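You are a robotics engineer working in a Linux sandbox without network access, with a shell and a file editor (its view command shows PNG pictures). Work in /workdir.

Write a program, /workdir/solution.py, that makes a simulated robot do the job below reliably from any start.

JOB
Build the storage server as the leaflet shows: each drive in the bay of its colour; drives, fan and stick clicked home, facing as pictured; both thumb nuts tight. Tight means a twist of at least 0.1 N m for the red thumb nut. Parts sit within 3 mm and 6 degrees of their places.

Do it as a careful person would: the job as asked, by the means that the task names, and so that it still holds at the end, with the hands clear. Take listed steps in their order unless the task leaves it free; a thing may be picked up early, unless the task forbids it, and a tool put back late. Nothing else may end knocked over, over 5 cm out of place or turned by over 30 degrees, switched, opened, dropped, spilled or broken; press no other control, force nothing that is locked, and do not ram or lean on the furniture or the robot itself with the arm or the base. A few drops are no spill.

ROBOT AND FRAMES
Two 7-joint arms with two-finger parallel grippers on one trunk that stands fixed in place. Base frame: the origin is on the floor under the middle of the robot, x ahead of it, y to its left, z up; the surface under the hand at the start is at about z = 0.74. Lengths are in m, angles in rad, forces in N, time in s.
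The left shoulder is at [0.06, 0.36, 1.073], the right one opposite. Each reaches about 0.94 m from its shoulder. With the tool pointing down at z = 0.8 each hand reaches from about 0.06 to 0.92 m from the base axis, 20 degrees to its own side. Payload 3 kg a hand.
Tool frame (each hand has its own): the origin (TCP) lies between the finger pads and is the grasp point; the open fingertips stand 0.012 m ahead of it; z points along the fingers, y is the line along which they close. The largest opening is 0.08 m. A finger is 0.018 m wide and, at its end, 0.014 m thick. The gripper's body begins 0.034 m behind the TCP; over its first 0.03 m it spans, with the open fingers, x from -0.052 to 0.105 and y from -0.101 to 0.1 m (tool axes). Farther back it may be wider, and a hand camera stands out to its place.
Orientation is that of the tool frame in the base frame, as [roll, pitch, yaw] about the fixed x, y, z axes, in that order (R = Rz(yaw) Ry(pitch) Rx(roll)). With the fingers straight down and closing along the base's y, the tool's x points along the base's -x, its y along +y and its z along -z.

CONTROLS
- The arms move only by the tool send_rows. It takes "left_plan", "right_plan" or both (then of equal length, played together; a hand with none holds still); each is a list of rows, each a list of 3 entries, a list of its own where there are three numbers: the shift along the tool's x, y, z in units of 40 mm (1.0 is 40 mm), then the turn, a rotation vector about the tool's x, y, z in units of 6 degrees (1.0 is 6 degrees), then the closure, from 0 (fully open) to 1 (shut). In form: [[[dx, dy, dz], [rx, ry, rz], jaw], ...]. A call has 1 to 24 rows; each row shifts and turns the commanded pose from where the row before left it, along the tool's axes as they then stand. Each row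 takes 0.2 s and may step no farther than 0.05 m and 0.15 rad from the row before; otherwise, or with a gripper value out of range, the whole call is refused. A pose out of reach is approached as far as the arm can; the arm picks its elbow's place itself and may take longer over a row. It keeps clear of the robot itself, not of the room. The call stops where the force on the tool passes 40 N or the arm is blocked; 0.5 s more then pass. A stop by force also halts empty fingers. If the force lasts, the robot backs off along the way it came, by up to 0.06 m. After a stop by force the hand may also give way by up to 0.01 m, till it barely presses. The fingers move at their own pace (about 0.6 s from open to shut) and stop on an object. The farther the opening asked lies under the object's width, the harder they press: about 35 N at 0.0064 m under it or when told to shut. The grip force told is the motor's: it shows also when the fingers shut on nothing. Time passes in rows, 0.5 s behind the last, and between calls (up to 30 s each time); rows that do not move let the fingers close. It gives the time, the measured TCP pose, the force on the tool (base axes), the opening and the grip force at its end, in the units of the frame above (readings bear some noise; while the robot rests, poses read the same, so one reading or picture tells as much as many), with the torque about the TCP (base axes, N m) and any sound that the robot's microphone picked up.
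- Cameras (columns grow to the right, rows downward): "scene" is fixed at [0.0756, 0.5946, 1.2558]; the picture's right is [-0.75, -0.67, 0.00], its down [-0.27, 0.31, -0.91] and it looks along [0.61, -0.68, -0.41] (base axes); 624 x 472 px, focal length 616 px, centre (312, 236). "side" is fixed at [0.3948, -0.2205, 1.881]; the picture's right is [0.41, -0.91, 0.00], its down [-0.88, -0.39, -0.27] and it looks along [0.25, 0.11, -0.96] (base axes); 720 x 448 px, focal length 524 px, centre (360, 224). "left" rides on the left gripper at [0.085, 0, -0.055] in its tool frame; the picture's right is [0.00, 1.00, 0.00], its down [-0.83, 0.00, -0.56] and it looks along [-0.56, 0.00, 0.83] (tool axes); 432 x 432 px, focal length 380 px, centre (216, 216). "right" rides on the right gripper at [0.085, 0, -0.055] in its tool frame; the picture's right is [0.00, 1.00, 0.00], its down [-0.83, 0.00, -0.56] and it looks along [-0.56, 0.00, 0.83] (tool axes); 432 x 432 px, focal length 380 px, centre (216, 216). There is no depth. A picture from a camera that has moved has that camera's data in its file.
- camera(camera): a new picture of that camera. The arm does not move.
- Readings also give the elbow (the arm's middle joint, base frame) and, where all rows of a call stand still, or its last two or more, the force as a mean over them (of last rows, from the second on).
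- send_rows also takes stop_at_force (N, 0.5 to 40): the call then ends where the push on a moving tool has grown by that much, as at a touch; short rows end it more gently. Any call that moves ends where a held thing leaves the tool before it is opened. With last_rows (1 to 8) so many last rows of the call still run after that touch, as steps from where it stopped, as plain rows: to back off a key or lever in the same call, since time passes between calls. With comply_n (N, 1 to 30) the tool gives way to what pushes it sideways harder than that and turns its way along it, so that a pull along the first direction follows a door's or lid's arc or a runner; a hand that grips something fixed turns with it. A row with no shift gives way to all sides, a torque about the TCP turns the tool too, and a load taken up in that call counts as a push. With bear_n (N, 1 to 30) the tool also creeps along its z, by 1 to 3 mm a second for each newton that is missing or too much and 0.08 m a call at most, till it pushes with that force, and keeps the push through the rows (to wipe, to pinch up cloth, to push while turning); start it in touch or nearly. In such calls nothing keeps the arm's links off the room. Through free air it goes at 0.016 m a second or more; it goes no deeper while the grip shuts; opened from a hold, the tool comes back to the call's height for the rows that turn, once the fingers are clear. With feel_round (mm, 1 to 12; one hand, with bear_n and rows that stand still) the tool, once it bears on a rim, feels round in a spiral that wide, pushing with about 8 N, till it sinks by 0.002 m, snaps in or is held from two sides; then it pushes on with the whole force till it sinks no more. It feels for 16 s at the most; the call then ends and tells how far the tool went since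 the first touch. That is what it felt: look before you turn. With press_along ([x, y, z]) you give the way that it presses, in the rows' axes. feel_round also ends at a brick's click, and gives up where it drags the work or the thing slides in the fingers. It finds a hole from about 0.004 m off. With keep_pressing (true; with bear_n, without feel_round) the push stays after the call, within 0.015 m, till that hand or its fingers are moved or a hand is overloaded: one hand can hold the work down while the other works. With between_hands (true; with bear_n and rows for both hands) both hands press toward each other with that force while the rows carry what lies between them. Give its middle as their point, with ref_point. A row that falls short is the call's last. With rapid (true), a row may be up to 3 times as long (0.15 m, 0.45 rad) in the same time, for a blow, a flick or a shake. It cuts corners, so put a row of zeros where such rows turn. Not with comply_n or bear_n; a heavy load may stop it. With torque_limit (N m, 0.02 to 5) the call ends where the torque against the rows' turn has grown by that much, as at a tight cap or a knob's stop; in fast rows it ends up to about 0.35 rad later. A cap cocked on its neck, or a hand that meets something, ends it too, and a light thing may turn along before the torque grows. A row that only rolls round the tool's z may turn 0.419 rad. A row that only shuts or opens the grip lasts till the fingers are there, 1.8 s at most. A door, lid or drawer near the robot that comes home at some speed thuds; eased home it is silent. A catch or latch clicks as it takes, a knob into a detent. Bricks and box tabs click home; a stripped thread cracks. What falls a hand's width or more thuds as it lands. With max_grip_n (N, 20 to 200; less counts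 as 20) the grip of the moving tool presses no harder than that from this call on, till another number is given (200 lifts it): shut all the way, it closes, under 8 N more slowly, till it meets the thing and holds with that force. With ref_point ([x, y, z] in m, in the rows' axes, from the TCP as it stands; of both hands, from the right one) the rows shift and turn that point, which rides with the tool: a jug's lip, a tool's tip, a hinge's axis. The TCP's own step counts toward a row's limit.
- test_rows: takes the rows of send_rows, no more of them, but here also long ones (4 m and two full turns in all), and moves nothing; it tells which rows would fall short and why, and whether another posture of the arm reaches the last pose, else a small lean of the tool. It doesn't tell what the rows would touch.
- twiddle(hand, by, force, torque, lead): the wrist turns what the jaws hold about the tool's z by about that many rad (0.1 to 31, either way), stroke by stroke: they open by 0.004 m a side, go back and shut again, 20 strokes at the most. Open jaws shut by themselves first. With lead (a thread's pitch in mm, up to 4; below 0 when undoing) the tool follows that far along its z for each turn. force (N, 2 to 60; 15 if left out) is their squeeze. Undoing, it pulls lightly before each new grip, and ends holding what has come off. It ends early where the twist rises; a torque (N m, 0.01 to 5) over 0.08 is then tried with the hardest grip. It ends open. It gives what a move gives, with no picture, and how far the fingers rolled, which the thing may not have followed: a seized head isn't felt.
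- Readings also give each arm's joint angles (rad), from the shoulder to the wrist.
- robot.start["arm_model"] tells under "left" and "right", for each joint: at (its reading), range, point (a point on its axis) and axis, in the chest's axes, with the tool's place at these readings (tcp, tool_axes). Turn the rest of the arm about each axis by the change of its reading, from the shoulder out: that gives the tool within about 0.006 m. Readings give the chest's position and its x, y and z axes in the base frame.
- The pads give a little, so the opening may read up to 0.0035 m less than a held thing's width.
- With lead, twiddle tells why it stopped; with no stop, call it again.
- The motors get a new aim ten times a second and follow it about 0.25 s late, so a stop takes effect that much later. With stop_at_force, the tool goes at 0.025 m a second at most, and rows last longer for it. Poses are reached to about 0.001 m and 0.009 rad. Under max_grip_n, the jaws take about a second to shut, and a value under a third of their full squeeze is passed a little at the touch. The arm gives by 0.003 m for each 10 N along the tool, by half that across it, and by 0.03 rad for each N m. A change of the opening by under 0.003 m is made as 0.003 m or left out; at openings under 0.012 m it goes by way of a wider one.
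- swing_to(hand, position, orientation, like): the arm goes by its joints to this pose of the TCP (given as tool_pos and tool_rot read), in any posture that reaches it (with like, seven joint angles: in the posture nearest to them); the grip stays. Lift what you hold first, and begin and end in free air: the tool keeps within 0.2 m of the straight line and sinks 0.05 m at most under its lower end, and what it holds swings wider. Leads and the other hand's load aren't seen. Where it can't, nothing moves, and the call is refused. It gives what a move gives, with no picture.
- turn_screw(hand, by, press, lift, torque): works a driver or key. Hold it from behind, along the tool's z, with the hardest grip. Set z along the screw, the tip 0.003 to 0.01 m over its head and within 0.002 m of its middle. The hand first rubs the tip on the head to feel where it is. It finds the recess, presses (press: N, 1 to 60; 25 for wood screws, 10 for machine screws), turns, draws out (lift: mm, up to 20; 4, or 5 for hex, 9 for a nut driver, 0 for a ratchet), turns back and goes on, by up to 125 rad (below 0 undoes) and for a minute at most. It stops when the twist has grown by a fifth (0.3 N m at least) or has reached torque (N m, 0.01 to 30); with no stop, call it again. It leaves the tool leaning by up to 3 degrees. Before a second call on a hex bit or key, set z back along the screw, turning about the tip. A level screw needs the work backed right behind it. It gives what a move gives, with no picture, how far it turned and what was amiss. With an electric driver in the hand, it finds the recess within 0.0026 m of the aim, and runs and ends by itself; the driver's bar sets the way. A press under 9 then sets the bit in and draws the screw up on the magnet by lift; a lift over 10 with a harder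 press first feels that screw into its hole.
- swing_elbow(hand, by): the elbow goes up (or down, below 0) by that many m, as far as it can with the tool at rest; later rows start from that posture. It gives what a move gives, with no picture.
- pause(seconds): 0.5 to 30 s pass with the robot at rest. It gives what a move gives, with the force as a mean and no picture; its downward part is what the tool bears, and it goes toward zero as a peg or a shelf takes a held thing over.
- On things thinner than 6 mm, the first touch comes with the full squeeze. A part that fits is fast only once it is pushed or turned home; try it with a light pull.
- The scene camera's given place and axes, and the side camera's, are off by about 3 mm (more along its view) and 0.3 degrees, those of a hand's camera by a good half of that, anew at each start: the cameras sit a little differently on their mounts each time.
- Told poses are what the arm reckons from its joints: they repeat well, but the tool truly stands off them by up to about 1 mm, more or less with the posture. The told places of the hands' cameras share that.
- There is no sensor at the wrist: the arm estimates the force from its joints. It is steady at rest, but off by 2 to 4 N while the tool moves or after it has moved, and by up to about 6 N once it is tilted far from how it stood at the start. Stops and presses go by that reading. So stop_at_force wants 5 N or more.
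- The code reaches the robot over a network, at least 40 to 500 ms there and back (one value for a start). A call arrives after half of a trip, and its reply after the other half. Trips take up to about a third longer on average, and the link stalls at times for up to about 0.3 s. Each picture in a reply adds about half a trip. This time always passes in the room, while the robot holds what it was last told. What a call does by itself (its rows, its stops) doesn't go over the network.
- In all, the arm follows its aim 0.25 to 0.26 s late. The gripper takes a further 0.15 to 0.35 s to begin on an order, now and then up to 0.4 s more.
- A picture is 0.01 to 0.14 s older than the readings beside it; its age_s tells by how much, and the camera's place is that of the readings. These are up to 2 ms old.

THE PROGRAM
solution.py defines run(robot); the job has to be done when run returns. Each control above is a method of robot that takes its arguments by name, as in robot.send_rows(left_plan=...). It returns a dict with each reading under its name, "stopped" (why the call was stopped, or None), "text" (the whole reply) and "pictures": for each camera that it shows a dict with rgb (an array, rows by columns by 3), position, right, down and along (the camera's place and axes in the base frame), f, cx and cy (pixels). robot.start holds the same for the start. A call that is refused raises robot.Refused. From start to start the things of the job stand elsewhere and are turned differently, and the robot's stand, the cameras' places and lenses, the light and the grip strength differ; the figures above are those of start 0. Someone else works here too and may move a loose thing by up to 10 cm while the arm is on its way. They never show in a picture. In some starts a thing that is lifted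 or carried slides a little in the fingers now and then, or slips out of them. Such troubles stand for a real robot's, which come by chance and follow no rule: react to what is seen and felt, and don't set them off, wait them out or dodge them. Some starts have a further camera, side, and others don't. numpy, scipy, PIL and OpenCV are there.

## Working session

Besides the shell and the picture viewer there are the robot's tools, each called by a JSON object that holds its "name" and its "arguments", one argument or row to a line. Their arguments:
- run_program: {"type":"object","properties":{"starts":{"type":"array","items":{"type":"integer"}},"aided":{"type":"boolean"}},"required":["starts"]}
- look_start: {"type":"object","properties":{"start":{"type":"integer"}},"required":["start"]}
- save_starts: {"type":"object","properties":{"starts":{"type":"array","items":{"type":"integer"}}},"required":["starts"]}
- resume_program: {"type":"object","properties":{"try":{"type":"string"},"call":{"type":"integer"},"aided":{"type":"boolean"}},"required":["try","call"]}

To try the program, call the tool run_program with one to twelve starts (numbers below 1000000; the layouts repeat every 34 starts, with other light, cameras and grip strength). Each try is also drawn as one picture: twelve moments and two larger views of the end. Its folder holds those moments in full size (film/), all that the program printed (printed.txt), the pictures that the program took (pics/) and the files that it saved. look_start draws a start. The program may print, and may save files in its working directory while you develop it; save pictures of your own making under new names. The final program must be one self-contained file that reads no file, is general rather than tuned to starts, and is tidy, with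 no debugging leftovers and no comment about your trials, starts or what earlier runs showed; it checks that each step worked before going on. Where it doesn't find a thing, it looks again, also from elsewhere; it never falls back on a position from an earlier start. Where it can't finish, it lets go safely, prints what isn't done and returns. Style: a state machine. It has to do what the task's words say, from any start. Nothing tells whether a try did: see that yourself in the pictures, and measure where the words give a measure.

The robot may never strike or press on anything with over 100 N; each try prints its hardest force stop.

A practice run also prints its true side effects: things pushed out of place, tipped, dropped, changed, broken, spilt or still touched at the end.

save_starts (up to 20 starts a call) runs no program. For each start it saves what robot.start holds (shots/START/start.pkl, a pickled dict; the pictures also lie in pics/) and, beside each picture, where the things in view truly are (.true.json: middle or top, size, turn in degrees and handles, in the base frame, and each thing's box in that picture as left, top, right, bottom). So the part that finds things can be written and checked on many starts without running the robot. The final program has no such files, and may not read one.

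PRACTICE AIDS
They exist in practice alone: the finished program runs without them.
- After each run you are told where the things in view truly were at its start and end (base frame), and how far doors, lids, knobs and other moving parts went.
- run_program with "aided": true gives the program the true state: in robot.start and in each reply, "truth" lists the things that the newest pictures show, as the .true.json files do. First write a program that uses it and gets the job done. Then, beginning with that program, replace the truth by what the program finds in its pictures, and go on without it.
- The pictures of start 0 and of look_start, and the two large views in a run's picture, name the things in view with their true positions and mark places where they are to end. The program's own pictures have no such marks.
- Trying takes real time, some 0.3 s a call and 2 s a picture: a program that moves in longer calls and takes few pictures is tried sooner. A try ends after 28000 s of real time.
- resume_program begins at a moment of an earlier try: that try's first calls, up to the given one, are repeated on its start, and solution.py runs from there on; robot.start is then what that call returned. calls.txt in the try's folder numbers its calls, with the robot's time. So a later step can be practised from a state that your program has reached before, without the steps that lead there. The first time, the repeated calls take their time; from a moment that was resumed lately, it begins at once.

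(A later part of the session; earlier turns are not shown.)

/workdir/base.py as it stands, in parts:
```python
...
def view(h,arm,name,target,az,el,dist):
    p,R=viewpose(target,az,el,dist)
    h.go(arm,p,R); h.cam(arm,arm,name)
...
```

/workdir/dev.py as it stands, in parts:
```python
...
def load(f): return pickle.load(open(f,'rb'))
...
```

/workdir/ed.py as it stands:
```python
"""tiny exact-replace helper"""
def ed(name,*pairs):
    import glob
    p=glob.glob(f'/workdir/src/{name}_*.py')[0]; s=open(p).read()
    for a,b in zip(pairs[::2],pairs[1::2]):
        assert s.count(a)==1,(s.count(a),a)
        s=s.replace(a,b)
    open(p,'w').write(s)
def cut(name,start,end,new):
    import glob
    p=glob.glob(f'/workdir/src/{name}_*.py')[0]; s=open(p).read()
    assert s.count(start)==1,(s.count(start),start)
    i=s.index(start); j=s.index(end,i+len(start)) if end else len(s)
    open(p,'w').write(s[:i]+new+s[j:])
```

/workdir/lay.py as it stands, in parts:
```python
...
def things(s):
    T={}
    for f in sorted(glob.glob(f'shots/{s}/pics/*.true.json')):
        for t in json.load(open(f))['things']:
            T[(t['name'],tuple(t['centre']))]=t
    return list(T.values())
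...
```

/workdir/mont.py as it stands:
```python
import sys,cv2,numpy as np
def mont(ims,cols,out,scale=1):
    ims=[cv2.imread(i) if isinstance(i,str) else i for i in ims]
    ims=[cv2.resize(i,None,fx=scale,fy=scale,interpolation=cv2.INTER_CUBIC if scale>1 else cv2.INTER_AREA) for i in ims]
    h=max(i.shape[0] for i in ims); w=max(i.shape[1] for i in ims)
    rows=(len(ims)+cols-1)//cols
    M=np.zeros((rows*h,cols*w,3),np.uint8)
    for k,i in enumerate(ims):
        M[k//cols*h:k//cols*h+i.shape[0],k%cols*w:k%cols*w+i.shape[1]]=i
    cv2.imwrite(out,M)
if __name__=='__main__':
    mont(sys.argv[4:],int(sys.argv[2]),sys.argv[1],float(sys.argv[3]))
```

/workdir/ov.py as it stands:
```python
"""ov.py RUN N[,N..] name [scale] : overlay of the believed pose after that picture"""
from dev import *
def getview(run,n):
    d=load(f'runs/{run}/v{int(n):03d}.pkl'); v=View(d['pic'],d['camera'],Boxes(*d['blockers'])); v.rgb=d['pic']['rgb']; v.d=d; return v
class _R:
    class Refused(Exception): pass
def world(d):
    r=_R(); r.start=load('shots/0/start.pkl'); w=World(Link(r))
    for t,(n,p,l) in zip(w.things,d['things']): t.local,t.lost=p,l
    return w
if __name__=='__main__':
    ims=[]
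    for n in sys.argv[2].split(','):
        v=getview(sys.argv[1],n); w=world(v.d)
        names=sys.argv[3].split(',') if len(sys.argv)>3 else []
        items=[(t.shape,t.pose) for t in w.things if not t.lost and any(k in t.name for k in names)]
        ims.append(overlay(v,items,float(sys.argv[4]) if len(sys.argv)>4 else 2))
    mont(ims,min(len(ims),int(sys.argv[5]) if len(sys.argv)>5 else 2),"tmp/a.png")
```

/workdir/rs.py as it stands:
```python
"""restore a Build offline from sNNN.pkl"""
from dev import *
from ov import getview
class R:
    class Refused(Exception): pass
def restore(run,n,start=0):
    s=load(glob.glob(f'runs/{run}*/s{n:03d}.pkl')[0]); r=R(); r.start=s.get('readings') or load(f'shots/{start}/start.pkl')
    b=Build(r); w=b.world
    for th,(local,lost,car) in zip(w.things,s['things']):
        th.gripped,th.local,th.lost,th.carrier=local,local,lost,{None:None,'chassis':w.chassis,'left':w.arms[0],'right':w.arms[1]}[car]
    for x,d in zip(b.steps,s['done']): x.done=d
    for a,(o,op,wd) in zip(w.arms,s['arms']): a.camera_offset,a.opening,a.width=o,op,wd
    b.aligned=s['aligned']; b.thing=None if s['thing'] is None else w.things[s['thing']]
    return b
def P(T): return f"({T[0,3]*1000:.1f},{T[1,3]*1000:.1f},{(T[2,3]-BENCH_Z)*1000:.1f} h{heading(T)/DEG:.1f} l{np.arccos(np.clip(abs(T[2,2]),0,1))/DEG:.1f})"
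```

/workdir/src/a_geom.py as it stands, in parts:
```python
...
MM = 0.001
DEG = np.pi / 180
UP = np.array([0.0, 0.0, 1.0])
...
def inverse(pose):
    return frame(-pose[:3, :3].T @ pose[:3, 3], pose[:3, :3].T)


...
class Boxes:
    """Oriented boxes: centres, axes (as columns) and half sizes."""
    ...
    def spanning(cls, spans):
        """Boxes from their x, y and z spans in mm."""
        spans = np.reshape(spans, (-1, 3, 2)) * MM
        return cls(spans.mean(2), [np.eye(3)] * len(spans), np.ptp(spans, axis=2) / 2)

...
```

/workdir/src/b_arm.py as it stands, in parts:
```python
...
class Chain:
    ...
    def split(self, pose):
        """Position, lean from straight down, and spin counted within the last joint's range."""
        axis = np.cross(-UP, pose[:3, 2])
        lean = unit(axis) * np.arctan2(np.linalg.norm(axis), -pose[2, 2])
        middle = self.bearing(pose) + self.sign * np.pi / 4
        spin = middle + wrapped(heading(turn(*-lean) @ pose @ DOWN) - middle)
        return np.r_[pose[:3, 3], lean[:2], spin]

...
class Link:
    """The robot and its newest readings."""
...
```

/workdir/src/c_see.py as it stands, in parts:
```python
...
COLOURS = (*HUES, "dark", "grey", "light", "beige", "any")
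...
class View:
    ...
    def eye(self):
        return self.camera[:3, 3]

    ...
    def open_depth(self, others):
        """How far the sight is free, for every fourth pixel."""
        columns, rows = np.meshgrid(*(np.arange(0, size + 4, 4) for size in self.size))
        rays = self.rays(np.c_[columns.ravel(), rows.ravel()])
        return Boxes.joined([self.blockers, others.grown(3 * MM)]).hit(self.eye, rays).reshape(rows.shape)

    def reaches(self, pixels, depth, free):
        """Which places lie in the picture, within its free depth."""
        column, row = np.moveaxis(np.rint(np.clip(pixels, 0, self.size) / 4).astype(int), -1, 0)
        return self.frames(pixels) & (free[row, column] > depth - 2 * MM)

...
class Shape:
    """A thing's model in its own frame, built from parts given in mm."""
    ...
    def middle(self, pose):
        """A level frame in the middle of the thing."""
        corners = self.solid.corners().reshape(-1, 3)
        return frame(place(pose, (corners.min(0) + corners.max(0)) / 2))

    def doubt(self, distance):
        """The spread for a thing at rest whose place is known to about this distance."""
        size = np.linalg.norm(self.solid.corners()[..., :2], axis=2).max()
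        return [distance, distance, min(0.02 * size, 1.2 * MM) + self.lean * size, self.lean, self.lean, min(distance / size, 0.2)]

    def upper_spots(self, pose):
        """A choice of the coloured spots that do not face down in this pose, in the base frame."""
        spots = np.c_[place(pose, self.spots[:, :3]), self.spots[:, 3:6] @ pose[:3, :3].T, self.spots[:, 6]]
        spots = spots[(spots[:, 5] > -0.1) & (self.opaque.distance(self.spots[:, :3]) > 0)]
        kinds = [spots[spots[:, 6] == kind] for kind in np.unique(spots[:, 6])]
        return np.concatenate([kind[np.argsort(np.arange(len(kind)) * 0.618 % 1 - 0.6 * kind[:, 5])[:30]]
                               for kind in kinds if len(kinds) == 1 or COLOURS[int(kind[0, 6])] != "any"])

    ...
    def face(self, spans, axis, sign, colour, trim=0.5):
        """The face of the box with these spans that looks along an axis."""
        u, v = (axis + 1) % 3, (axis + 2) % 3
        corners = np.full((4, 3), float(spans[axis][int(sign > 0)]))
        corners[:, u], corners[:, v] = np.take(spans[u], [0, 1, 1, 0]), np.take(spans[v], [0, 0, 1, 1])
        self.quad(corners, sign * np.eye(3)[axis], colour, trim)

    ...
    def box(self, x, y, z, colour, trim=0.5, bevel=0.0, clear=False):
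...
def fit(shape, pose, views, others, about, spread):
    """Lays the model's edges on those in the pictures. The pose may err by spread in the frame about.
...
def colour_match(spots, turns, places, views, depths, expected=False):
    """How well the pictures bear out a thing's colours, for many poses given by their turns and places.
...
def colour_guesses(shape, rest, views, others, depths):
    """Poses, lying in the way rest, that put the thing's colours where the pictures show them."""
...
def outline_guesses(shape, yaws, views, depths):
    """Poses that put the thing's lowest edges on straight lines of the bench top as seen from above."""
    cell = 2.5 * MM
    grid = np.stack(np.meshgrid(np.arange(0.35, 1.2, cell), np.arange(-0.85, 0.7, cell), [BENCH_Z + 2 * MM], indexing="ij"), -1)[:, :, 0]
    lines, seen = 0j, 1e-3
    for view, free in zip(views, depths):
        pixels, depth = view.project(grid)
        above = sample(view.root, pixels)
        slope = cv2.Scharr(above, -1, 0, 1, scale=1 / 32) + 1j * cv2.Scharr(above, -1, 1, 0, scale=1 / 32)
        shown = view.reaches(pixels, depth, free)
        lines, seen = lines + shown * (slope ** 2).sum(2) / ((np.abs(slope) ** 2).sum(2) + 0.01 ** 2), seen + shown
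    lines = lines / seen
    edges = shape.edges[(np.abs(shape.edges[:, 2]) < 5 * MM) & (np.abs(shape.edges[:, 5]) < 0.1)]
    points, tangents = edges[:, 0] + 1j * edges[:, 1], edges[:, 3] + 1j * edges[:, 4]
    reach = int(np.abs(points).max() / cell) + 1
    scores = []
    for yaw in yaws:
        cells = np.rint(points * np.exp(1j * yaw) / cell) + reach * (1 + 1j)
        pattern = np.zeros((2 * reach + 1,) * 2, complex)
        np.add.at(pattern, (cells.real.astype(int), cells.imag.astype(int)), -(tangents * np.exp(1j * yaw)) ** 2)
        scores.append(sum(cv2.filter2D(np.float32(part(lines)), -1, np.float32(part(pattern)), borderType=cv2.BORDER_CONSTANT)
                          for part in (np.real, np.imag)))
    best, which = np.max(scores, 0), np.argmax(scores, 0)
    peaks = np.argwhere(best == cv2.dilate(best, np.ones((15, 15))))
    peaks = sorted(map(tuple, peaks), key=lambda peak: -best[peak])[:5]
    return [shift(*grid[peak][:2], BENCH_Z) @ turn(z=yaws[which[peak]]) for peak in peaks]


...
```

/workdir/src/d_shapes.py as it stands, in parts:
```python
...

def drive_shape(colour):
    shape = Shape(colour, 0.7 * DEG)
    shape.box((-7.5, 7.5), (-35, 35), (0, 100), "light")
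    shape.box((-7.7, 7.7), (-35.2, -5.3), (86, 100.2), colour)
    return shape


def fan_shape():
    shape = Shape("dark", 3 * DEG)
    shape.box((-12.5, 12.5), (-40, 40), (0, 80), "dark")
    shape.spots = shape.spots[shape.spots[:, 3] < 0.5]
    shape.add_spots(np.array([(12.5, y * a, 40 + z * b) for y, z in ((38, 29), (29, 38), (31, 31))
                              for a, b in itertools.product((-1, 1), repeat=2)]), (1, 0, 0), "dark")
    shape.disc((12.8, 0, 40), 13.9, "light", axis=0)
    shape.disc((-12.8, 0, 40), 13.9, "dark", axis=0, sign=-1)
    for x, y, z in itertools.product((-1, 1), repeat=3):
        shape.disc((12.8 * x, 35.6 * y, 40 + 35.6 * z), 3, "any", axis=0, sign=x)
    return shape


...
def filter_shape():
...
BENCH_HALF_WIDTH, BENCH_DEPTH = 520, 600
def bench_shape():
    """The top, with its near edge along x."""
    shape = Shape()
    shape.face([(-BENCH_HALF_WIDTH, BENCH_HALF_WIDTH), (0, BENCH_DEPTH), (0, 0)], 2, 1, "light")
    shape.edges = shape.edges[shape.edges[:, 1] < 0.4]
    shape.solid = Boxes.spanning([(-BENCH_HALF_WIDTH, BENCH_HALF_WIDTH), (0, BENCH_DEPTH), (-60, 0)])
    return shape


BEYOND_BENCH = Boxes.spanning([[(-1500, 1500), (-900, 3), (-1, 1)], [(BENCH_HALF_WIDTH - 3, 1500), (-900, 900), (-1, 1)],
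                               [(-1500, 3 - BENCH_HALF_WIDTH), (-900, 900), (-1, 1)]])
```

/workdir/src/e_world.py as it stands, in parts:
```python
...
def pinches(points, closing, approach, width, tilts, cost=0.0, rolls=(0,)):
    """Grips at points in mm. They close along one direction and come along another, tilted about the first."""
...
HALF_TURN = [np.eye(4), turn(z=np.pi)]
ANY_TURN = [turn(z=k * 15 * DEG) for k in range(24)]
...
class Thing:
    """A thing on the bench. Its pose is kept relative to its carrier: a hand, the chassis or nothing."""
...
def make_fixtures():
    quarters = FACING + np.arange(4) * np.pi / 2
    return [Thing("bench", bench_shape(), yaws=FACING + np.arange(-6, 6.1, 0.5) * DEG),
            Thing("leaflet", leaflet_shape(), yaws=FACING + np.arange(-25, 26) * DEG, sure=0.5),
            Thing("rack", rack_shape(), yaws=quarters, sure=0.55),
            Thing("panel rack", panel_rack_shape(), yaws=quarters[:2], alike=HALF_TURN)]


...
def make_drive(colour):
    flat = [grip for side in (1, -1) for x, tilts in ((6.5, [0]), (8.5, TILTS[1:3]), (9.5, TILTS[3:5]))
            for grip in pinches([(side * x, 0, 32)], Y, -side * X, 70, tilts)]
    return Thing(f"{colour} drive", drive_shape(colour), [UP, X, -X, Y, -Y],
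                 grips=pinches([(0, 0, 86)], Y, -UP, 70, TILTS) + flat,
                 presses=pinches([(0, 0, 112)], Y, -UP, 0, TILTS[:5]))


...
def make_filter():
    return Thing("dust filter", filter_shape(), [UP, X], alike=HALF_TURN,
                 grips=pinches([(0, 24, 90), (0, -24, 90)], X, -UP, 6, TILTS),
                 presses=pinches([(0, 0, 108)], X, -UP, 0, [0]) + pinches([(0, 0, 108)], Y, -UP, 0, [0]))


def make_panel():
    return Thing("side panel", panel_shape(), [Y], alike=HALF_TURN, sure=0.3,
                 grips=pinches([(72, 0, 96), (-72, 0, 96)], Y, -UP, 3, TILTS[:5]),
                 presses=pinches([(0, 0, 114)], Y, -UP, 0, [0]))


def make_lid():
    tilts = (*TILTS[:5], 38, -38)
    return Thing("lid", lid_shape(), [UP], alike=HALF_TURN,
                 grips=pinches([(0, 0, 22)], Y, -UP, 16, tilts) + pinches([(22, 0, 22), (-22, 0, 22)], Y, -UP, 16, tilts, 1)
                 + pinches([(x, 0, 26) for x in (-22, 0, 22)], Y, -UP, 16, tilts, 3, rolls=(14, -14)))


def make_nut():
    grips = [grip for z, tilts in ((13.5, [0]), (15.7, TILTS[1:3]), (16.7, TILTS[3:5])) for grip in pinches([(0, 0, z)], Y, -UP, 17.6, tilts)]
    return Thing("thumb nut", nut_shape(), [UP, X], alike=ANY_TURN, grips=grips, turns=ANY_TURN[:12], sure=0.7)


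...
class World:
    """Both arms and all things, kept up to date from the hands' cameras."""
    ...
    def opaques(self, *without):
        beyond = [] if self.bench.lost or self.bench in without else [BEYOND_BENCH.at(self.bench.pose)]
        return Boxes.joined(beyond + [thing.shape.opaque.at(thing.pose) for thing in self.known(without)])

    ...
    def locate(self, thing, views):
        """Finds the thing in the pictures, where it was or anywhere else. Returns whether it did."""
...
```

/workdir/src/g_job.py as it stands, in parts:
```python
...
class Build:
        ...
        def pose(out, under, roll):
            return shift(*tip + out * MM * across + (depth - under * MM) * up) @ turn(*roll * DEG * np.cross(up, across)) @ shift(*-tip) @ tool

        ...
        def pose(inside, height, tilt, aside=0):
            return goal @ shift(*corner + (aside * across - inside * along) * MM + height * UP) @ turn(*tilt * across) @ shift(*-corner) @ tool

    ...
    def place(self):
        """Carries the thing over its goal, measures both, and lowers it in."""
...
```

View /workdir/tmp/a.png

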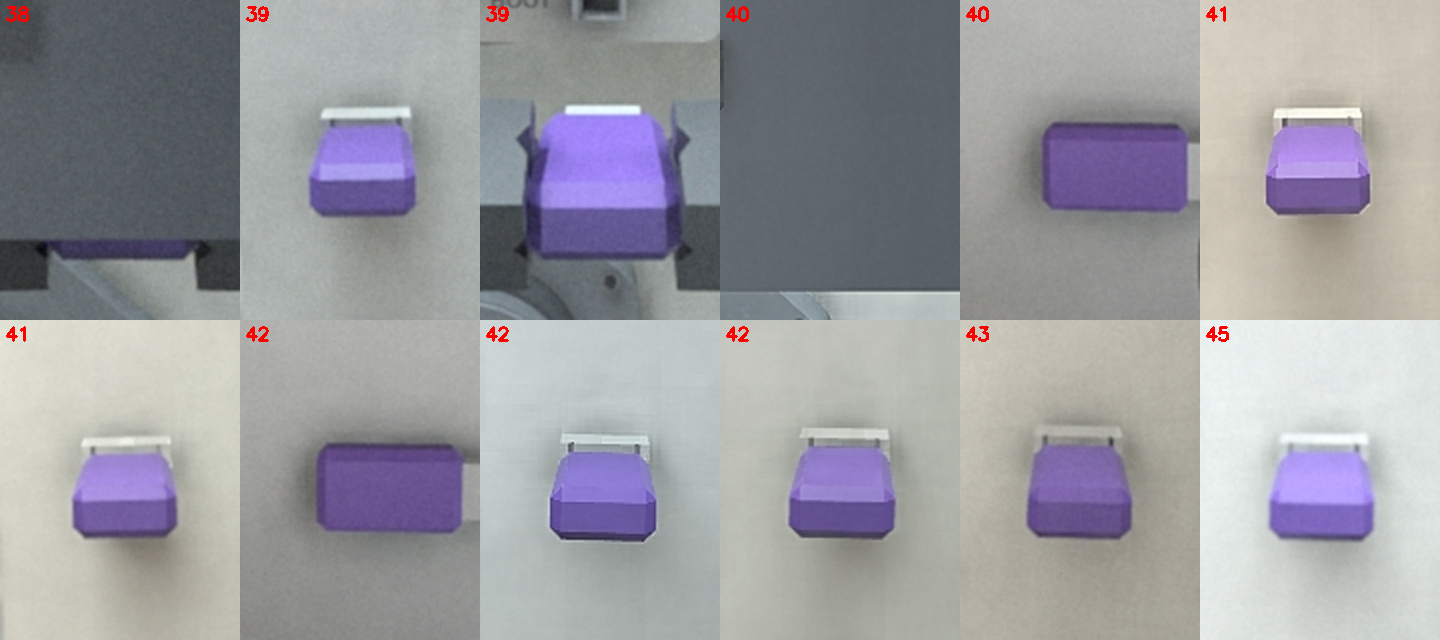

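```bash
cd /workdir && python - <<'E'
from ed import *
cut('d','def drive_shape(colour):','def fan_shape','''def drive_shape(colour):
    """The body with its connector, its tape, its label and its board."""
    shape = Shape(colour, 0.7 * DEG)
    shape.box((-7.5, 7.5), (-35, 35), (10, 100), "light")
    shape.spots = shape.spots[(shape.spots[:, 3] > -0.5) | (shape.spots[:, 2] > 52 * MM)]
    shape.box((-5.8, 5.8), (-34.5, 34.5), (0, 10), "any")
    shape.box((-7.7, 7.7), (-35.2, -5.3), (86, 100.2), colour)
    shape.face([(0, 7.7), (-29, 29), (30, 82)], 0, 1, "any")
    shape.face([(-7.7, 0), (-30, 30), (11, 50)], 0, -1, "any")
    return shape


''')
ed('d','''    shape.face([(-BENCH_HALF_WIDTH, BENCH_HALF_WIDTH), (0, BENCH_DEPTH), (0, 0)], 2, 1, "light")
    shape.edges = shape.edges[shape.edges[:, 1] < 0.4]
''','''    shape.face([(-BENCH_HALF_WIDTH, BENCH_HALF_WIDTH), (0, BENCH_DEPTH), (0, 0)], 2, 1, "any")
    shape.edges, shape.spots = shape.edges[shape.edges[:, 1] < 0.4], shape.spots[shape.spots[:, 1] < 0.25]
''')
E
cat > sv.py <<'E'
"""offline survey on saved pictures: marks / false marks"""
from rs import *
from ov import world
import copy
marks=[]
import dev
_bf=dev.best_fit
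def bf(*a,**k):
    p,m=_bf(*a,**k); marks.append(m); return p,m
dev.best_fit=bf
RUNS=['014_start7','015_start28','016_start0','018_start9','031_start25']+[f'030_start{s}' for s in (34,40,46,58)]+[d[5:] for d in sorted(glob.glob('runs/033_*'))]
KEY={'chassis':'chassis','lid':'lid','dust filter':'filter','boot stick':'stick','fan':'fan','thumb nut':'nut','side panel':'panel'}
if __name__=='__main__':
  for run in RUNS[int(sys.argv[1])::int(sys.argv[2])]:
    ns=sorted(int(f[-7:-4]) for f in glob.glob(f'runs/{run}/v*.pkl'))[:4]
    views=[getview(run,n) for n in ns]; r=R(); r.start=load('shots/0/start.pkl'); w=World(Link(r))
    truth=[t for v in views for t in v.d['truth'] or []]; out=[]; t0=time.time()
    for th in w.things:
        marks.clear(); ok=w.locate(th,views); s=f"{max(marks)*100:2.0f}"
        key=KEY.get(th.name, th.name.split()[0]+' taped' if 'drive' in th.name else None)
        if not ok: s+='?'
        elif key and truth:
            e=min([np.linalg.norm(np.array(t['centre'])-th.shape.middle(th.pose)[:3,3]) for t in truth if key in t['name']] or [0])
            if e>0.005: s+=f'!{e*1000:.0f}'
        out.append(s)
    dt=time.time()-t0
    false=[]
    if len(sys.argv)>3:
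      for th in (w.chassis,w.lid,w.drives[0],w.drives[1],w.drives[3],w.filter,w.stick,w.fan,w.nuts[0]):
        d=copy.copy(th); d.lost=True; d.sure=9; marks.clear(); w.locate(d,views); false.append(f"{max(marks)*100:2.0f}")
    print(run[9:].ljust(2),' '.join(out),'|',' '.join(false),f"bench{(place(inverse(w.bench.pose),w.rack.pose[:3,3])*1000)[:2].round()} {dt:.0f}s",flush=True)
E
export OMP_NUM_THREADS=1 OPENBLAS_NUM_THREADS=1; echo "   be le ch li pr b  g  y  r  fi st ra pa pa fa nu nu | ch li b  g  r  fi st fa nu"; python sv.py 0 2 f > tmp/s0.txt 2>&1 & python sv.py 1 2 f > tmp/s1.txt 2>&1; wait; cat tmp/s0.txt tmp/s1.txt | sort -n
```

```text
   be le ch li pr b  g  y  r  fi st ra pa pa fa nu nu | ch li b  g  r  fi st fa nu
0  88 67 67 79 79 68 68 68 69 63 43 71 75 68 79 85 81 | 17 40 30 38 31 11  3 47 35 bench[-285.  100.] 20s
7  89 65 64 78 78 70 71 71 73 65 39 71 75 64 83 79 78 | 16 10 33 27 36  0  0 48 24 bench[-283.   98.] 16s
9  88 57 65 20? 80 70 70 74 73 71 54 72 77 73 85 87 83 | 16 74 32 34 36  0  0 49 29 bench[-284.   98.] 17s
25 89 70 69 25? 79 67 66 68 71 64 43 73 74 69 82 86 86 | 22 24 42 39 38  0  5 52 34 bench[-284.   97.] 19s
28 82 60 63 19? 77 59? 65 63 71 60 37 65 75 70 72 79 75 | 16 72 67 29 33  7  0 46 27 bench[-283.   98.] 16s
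34 85 70 69 74 77 65 68 66 67 59? 36 70 66 66 77 82 82 | 23 28 37 32 29 66  3 50 16 bench[-284.   97.] 22s
40 88 58 66 79 76 64 70 68 73 65 40 69 75 67 78 82 79 | 18 17 36 36 38 20  0 43  0 bench[-284.   97.] 14s
46 86 64 70 78 80 72 73 72 72 62 48 75 75 71 79 85 84 | 22  9 37 31 32 14  0 45  0 bench[-284.   97.] 15s
58 90 67 64 73 73 73 74 75 71 64 47 74 75 70 81 83 81 | 20 34 33 29 39 27  0 42  0 bench[-284.  101.] 17s
71 87 63 65 26? 78 66 71 67 70 52? 39 65 77 72 71 79 72 | 16 79 29 23 34 58  0 50 19 bench[-284.   98.] 18s
73 86 50 65 73 74 63 65 60 62 57? 37 64 63 59 72 85 77 | 17 24 34 31 35 65  0 45  0 bench[-285.   97.] 16s
83 90 63 66 76 82 73 67 71 75 65 39 70 80 76 81 80 83 | 22  9 38 31 37  2  8 40 21 bench[-285.  100.] 17s
84 84 68 67 69 78 68 68 70 68 61 40 62 71 68 41? 82 73 | 21 34 39 30 33 16  4 41  0 bench[-285.   98.] 17s
85 91 66 69 76 78 66 68 68 73 62 46 73 71 70 84 86 84 | 20 32 36 34 40  1  9 47  0 bench[-285.   97.] 19s
88 82 66 67 70 82 76 70 73 75 67 39 67 80 72 79 85 76 | 17 29 37 30 37  0  0 46  7 bench[-284.   98.] 17s
89 90 12? 67  6? 77 66 70 69 71 67 48 69 67 62 81 84 82 | 20 11 35 32 33 19  5 51 20 bench[-285.  100.] 18s
90 85 56 66 21? 79 68 68 66 70 59? 44 68 67 66 82 81 76 | 17 74 36 34 38 66  4 58  0 bench[-286.   97.] 17s
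91 89 55 65 32? 74 67 61 68 68 60 43 67 74 71 81 81 78 | 16 68 31 35 33  9  0 52 29 bench[-284.   98.] 17s
93 91 76 70 78 81 69 70 68 72 61 45 70 73 70 82 85 85 | 25 39 36 38 42  8  4 49  0 bench[-284.   98.] 20s
96 88 67 71 77 83 67 76 74 78 67 44 76 81 75 83 84 81 | 38 33 39 35 33  9 12 47  0 bench[-285.   97.] 15s
99 89 66 68 76 80 62 66 62 64 57? 39 64 71 68 74 84 80 | 52 31 33 37 31 64  0 42 22 bench[-285.   97.] 20s
```

```bash
cd /workdir && grep -c "locate lid False" runs/033_*/log.txt | tr '\n' ' '; cat > t39.py <<'E'
from rs import *
from ov import world
for run in ('018_start9','033_start89'):
    ns=sorted(int(f[-7:-4]) for f in glob.glob(f'runs/{run}/v*.pkl'))[:4]
    views=[getview(run,n) for n in ns]; r=R(); r.start=load('shots/0/start.pkl'); w=World(Link(r))
    for th in w.things[:3]: w.locate(th,views); print(th.name,P(th.pose),th.lost)
    th=w.lid; others=w.opaques(th); depths=[v.open_depth(others) for v in views]
    for k in range(2):
      for g in colour_guesses(th.shape,th.rests[0],views,others,depths):
        lk=colour_match(th.shape.upper_spots(g), np.eye(3)[None], np.zeros((1, 3)), views, depths, False)[0]
        p,sh=fit(th.shape,g,views,others,th.shape.middle(g),th.shape.doubt(5*MM))
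        print(P(g),round(lk,2),P(p),round(sh,2))
    print([(t['centre'],t['yaw']) for v in views for t in v.d['truth'] if 'lid' in t['name']][:1])
th=w.leaflet; others=w.opaques(th,w.chassis); depths=[v.open_depth(others) for v in views]
for g in outline_guesses(th.shape,th.yaws,views,depths):
        lk=colour_match(th.shape.upper_spots(g), np.eye(3)[None], np.zeros((1, 3)), views, depths, False)[0]
        p,sh=fit(th.shape,g,views,others,th.shape.middle(g),th.shape.doubt(5*MM))
        print(P(g),round(lk,2),P(p),round(sh,2))
mont([np.hstack([v.rgb[:,:,::-1] for v in views[:]]),np.hstack([cv2.cvtColor(np.uint8(255*v.colours[...,COLOURS.index('grey')]),8) for v in views]),np.hstack([cv2.cvtColor(np.uint8(255*v.colours[...,COLOURS.index('beige')]),8) for v in views])],1,'tmp/a.png')
E
python t39.py
```

```text
runs/033_start71/log.txt:0 runs/033_start73/log.txt:0 runs/033_start83/log.txt:0 runs/033_start84/log.txt:0 runs/033_start85/log.txt:0 runs/033_start88/log.txt:0 runs/033_start89/log.txt:0 runs/033_start90/log.txt:0 runs/033_start91/log.txt:1 runs/033_start93/log.txt:0 runs/033_start96/log.txt:0 runs/033_start99/log.txt:0 bench (563.4,-99.5,0.0 h-90.2 l0.1) False
leaflet (959.5,-107.5,0.2 h-86.7 l0.1) False
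chassis (736.4,-65.9,3.8 h-84.6 l0.0) False
(839.9,-422.1,0.0 h-101.5 l0.0) 0.86 (837.1,-423.2,1.0 h-100.6 l0.0) 0.66
(874.9,-767.0,0.0 h-81.9 l0.0) 0.78 (875.9,-765.3,-0.1 h-82.2 l0.0) 0.02
(850.2,-582.3,-0.0 h132.1 l0.0) 0.79 (853.4,-578.1,0.1 h131.4 l0.0) 0.05
(875.0,-765.4,-0.0 h-82.1 l0.0) 0.78 (876.5,-765.0,0.0 h-82.3 l0.0) 0.02
(856.4,-597.2,0.0 h-63.8 l0.0) 0.81 (858.2,-595.8,-0.0 h-63.5 l0.0) 0.04
(837.8,-423.6,0.0 h78.4 l0.0) 0.88 (837.1,-423.2,1.1 h79.4 l0.0) 0.66
(875.5,-766.6,-0.0 h-81.4 l0.0) 0.78 (876.5,-765.3,-0.1 h-81.7 l0.0) 0.02
(872.3,-737.4,0.0 h-69.5 l0.0) 0.78 (874.4,-738.4,0.1 h-69.6 l0.0) 0.02
[([0.837, -0.424, 0.754], -101.0)]
bench (562.4,-99.6,0.0 h-89.7 l0.1) False
leaflet (0.0,0.0,-740.0 h-90.0 l0.0) True
chassis (769.8,-63.3,0.5 h-99.7 l0.0) False
(824.4,-375.9,0.0 h95.9 l0.0) 0.89 (822.8,-375.6,1.0 h95.4 l0.0) 0.67
(858.5,554.0,0.0 h2.0 l0.0) 0.79 (857.9,554.4,-0.0 h1.9 l0.0) 0.01
(824.5,545.7,0.0 h-13.0 l0.0) 0.79 (824.8,547.2,0.1 h-13.3 l0.0) 0.01
(895.2,-274.5,0.0 h50.7 l0.0) 0.78 (895.7,-276.4,0.1 h50.2 l0.0) 0.02
(829.8,544.7,0.0 h-12.2 l0.0) 0.79 (829.7,545.5,0.0 h-12.2 l0.0) 0.0
(896.1,558.2,0.0 h-10.8 l0.0) 0.79 (896.3,557.1,-0.0 h-10.9 l0.0) 0.01
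(834.4,-560.0,0.0 h-83.4 l0.0) 0.79 (839.3,-555.7,0.6 h-84.3 l0.0) 0.06
(768.6,558.5,0.0 h-7.8 l0.0) 0.78 (768.6,557.9,-0.0 h-7.8 l0.0) 0.01
[([0.822, -0.377, 0.754], -85.0)]
(562.5,120.0,0.0 h-91.0 l0.0) 0.14 (561.5,116.7,-0.2 h-89.8 l0.0) 0.1
(562.5,140.0,0.0 h-91.0 l0.0) 0.1 (561.3,139.3,-0.7 h-89.8 l0.0) 0.11
(562.5,30.0,0.0 h-90.0 l0.0) 0.13 (561.8,21.6,-0.9 h-89.9 l0.0) 0.12
(560.0,2.5,0.0 h-91.0 l0.0) 0.14 (561.7,-0.1,-0.8 h-89.9 l0.1) 0.1
(560.0,-42.5,0.0 h-91.0 l0.0) 0.12 (561.3,-42.8,-0.7 h-90.2 l0.0) 0.1
```

View /workdir/tmp/a.png

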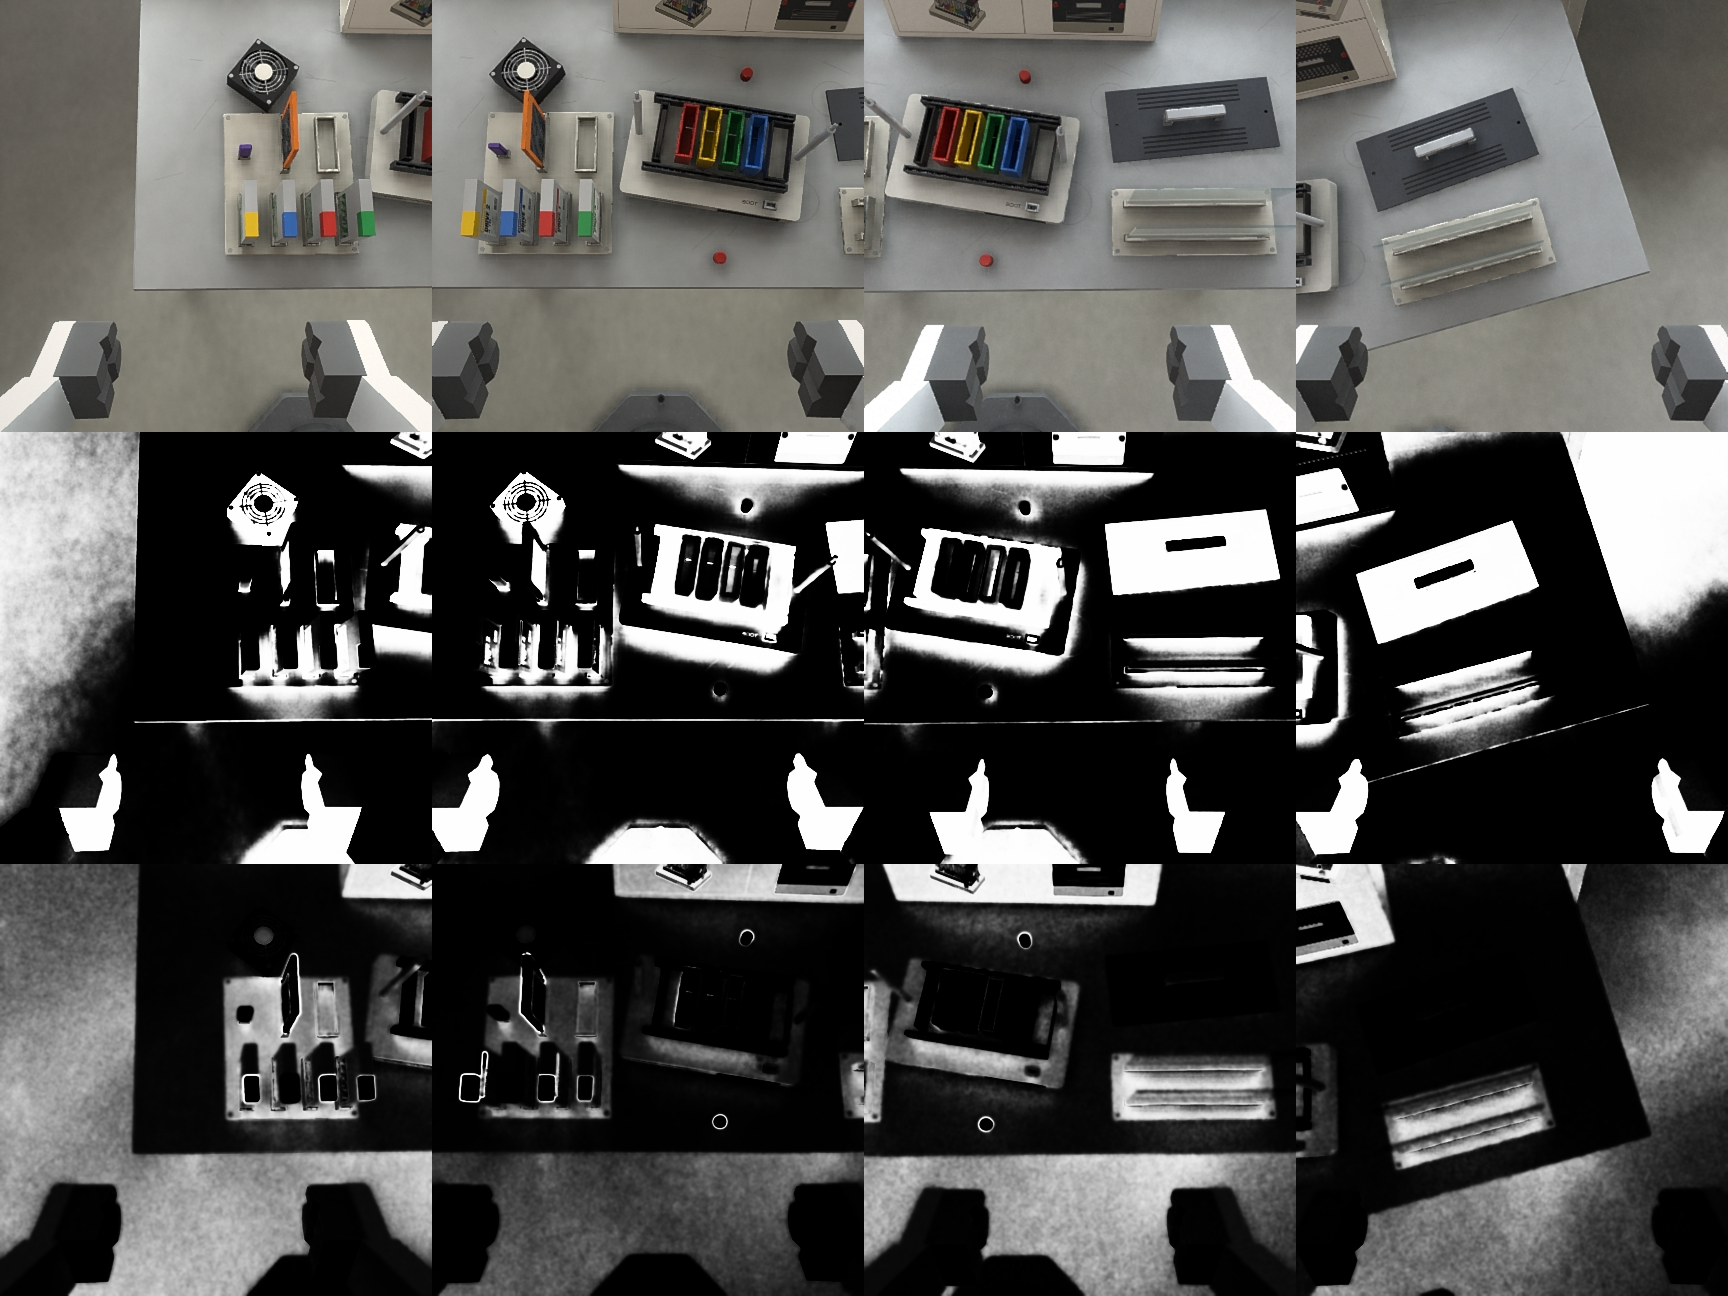

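```bash
cd /workdir && python - <<'E'
from ed import *
ed('d','''BEYOND_BENCH = Boxes.spanning([[(-1500, 1500), (-900, 3), (-1, 1)], [(BENCH_HALF_WIDTH - 3, 1500), (-900, 900), (-1, 1)],
                               [(-1500, 3 - BENCH_HALF_WIDTH), (-900, 900), (-1, 1)]])''',
'''BEYOND_BENCH = Boxes.spanning([[(-1500, 1500), (-900, 3), (-1, 8)], [(BENCH_HALF_WIDTH, 1500), (-900, 900), (-1, 30)],
                               [(-1500, -BENCH_HALF_WIDTH), (-900, 900), (-1, 30)]])''')
ed('c','shown = view.reaches(pixels, depth, free)\n        lines','shown = cv2.erode(np.uint8(view.reaches(pixels, depth, free)), np.ones((5, 5)))\n        lines')
ed('e','Thing("dust filter", filter_shape(), [UP, X], alike=HALF_TURN,','Thing("dust filter", filter_shape(), [UP, X], alike=HALF_TURN, sure=0.45,',
 '[UP, X, -X, Y, -Y],\n','[UP, X, -X, Y, -Y], sure=0.52,\n','alike=HALF_TURN, sure=0.3,\n                 grips=pinches([(0, 0, 35)]','alike=HALF_TURN, sure=0.25,\n                 grips=pinches([(0, 0, 35)]',
 '[UP], alike=HALF_TURN,\n','[UP], alike=HALF_TURN, sure=0.55,\n','DEG, sure=0.5)','DEG, sure=0.4)','turns=ANY_TURN[:12], sure=0.7','turns=ANY_TURN[:12], sure=0.65')
E
export OMP_NUM_THREADS=1 OPENBLAS_NUM_THREADS=1; echo "   be le ch li pr b  g  y  r  fi st ra pa pa fa nu nu | ch li b  g  r  fi st fa nu"; python sv.py 0 2 f > tmp/s0.txt 2>&1 & python sv.py 1 2 f > tmp/s1.txt 2>&1; wait; cat tmp/s0.txt tmp/s1.txt | sort -n | sed 's/bench.*//'
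```

```text
   be le ch li pr b  g  y  r  fi st ra pa pa fa nu nu | ch li b  g  r  fi st fa nu
0  88 67 67 79 79 68 68 68 69 63 43 71 75 68 80 85 81 | 17 40 30 37 39 17  2 47 32 
7  89 65 64 78 78 70 71 71 73 65 39 71 75 64 83 79 78 | 16 12 33 27 36  0  0 48 24 
9  88 57 65 76 80 70 71 73 73 71 55 72 77 73 85 87 83 | 16 21 36 34 38  0  0 51 30 
25 89 70 69 76 79 67 66 68 71 63 43 73 74 69 82 86 86 | 22 40 39 39 37  5  5 51 27 
28 82 60 63 72 77 59 65 64 71 60 35 66 75 67 72 79 75 | 16 28 36 31 32 13 12 42 23 
34 85 70 69 74 77 65 68 66 68 59 35 72 68 66 77 82 82 | 26 29 39 37 30  2  3 50 12 
40 86 58 66 78 77 64 70 68 73 67 40 69 75 71 79 82 79 | 20 24 38 36 37  0  0 44  0 
46 86 64 70 76 80 72 73 72 72 62 47 76 75 71 79 86 84 | 29 22 37 32 32  0  0 45 12 
58 90 67 64 72 73 72 74 76 71 64 47 74 75 70 81 83 81 | 20 35 33 27 40 25  0 43  0 
71 87 64 65 79 78 66 71 67 70 52 39 68 77 72 73 80 72 | 16 31 31 23 34 24  0 49  0 
73 86 50 65 72 74 63 65 60 62 57 38 65 63 59 72 85 77 | 18 21 34 31 35  4  0 46  0 
83 90 64 66 76 82 73 68 71 75 65 41 70 80 76 81 80 80 | 23 35 38 31 35 11  7 47 11 
84 84 68 67 69 78 68 68 70 68 61 40 63 71 68 41? 82 73 | 21 30 35 29 32 14  6 41  0 
85 91 66 69 76 78 66 69 68 73 62 48 73 71 70 83 86 83 | 22 31 36 35 36  2  5 47  0 
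88 82 66 67 70 82 76 70 73 75 67 39 67 80 73 79 85 76 | 17 30 29 31 37 19  0 47  0 
89 90 63 67 77 77 66 69 69 71 67 48 69 67 62 81 84 82 | 18 31 35 32 34 21  6 53  0 
90 85 56 66 73 79 68 68 66 70 59 43 71 67 66 81 81 76 | 17 39 34 34 38 18  0 54  0 
91 89 55 65 35? 74 68 61 68 67 60 43 66 74 71 81 81 78 | 16 68 28 31 34 11  0 51 29 
93 91 76 70 78 81 69 69 68 72 61 45 71 73 70 82 85 84 | 25 39 36 38 42  0  6 49 11 
96 88 68 71 77 83 67 76 74 78 67 43 76 81 75 83 85 81 | 18 31 38 35 38 10 10 48  0 
99 89 66 68 76 79 62 66 62 64 57 36 65 72 66 75 84 80 | 22 32 32 31 41 17  0 48  0 
```

```bash
cd /workdir && cat > t39.py <<'E'
from rs import *
from ov import world
ims=[]
for run,name in (('033_start84','fan'),('033_start91','lid')):
    ns=sorted(int(f[-7:-4]) for f in glob.glob(f'runs/{run}/v*.pkl'))[:4]
    views=[getview(run,n) for n in ns]; r=R(); r.start=load('shots/0/start.pkl'); w=World(Link(r))
    for th in w.things:
        if th.name==name: break
        w.locate(th,views)
    others=w.opaques(th); depths=[v.open_depth(others) for v in views]
    for k in range(2):
      for g in colour_guesses(th.shape,th.rests[0],views,others,depths):
        lk=colour_match(th.shape.upper_spots(g), np.eye(3)[None], np.zeros((1, 3)), views, depths, False)[0]
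        p,sh=fit(th.shape,g,views,others,th.shape.middle(g),th.shape.doubt(5*MM))
        print(P(g),round(lk,2),P(p),round(sh,2))
    print([(t['centre'],t['yaw'],t['tilt']) for v in views for t in v.d['truth'] if name in t['name']][:1])
    ims.append(np.hstack([v.rgb[:,:,::-1] for v in views[:]]))
mont(ims,1,'tmp/a.png')
E
python t39.py
```

```text
(816.3,-456.0,12.5 h171.7 l90.0) 0.68 (813.5,-458.2,9.0 h-179.3 l87.3) 0.12
(815.1,-465.4,12.5 h170.8 l90.0) 0.68 (812.5,-466.5,9.3 h163.0 l87.2) 0.13
(859.8,-457.9,12.5 h-91.7 l90.0) 0.67 (854.0,-458.1,10.2 h-176.2 l89.5) 0.13
(867.3,-409.0,12.5 h-83.9 l90.0) 0.64 (864.7,-408.1,12.1 h-6.8 l89.9) 0.07
(823.9,-419.9,12.5 h167.1 l90.0) 0.68 (819.9,-419.6,10.2 h-176.8 l88.8) 0.11
(814.9,-464.7,12.5 h171.1 l90.0) 0.68 (812.5,-466.6,9.3 h168.0 l87.2) 0.12
(815.2,-488.8,12.5 h169.0 l90.0) 0.69 (811.1,-489.9,7.7 h166.4 l85.6) 0.14
(711.1,-430.4,12.5 h97.0 l90.0) 0.64 (716.1,-429.4,11.8 h8.0 l89.9) 0.12
[([0.775, 0.13, 0.784], -90.0, 0)]
(959.1,-116.0,0.0 h-85.7 l0.0) 0.82 (951.8,-119.8,-0.2 h-87.3 l0.0) 0.16
(991.0,-533.4,0.0 h5.4 l0.0) 0.77 (991.5,-534.4,0.1 h5.8 l0.0) 0.03
(986.9,-329.1,0.0 h-60.4 l0.0) 0.8 (985.4,-328.8,-0.2 h-60.3 l0.0) 0.06
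(909.1,-608.4,0.0 h89.7 l0.0) 0.77 (909.7,-609.9,0.1 h89.0 l0.0) 0.04
(958.8,-102.8,0.0 h93.3 l0.0) 0.83 (951.2,-100.9,-0.4 h92.0 l0.0) 0.15
(910.6,-608.3,0.0 h89.9 l0.0) 0.77 (910.6,-609.9,0.0 h89.7 l0.0) 0.04
(986.2,-329.5,0.0 h-60.8 l0.0) 0.8 (985.2,-328.6,-0.1 h-60.4 l0.0) 0.06
(989.9,-533.7,0.0 h5.1 l0.0) 0.77 (988.4,-531.9,-0.2 h4.5 l0.0) 0.03
[([0.927, -0.49, 0.754], 39.0, 0)]
```

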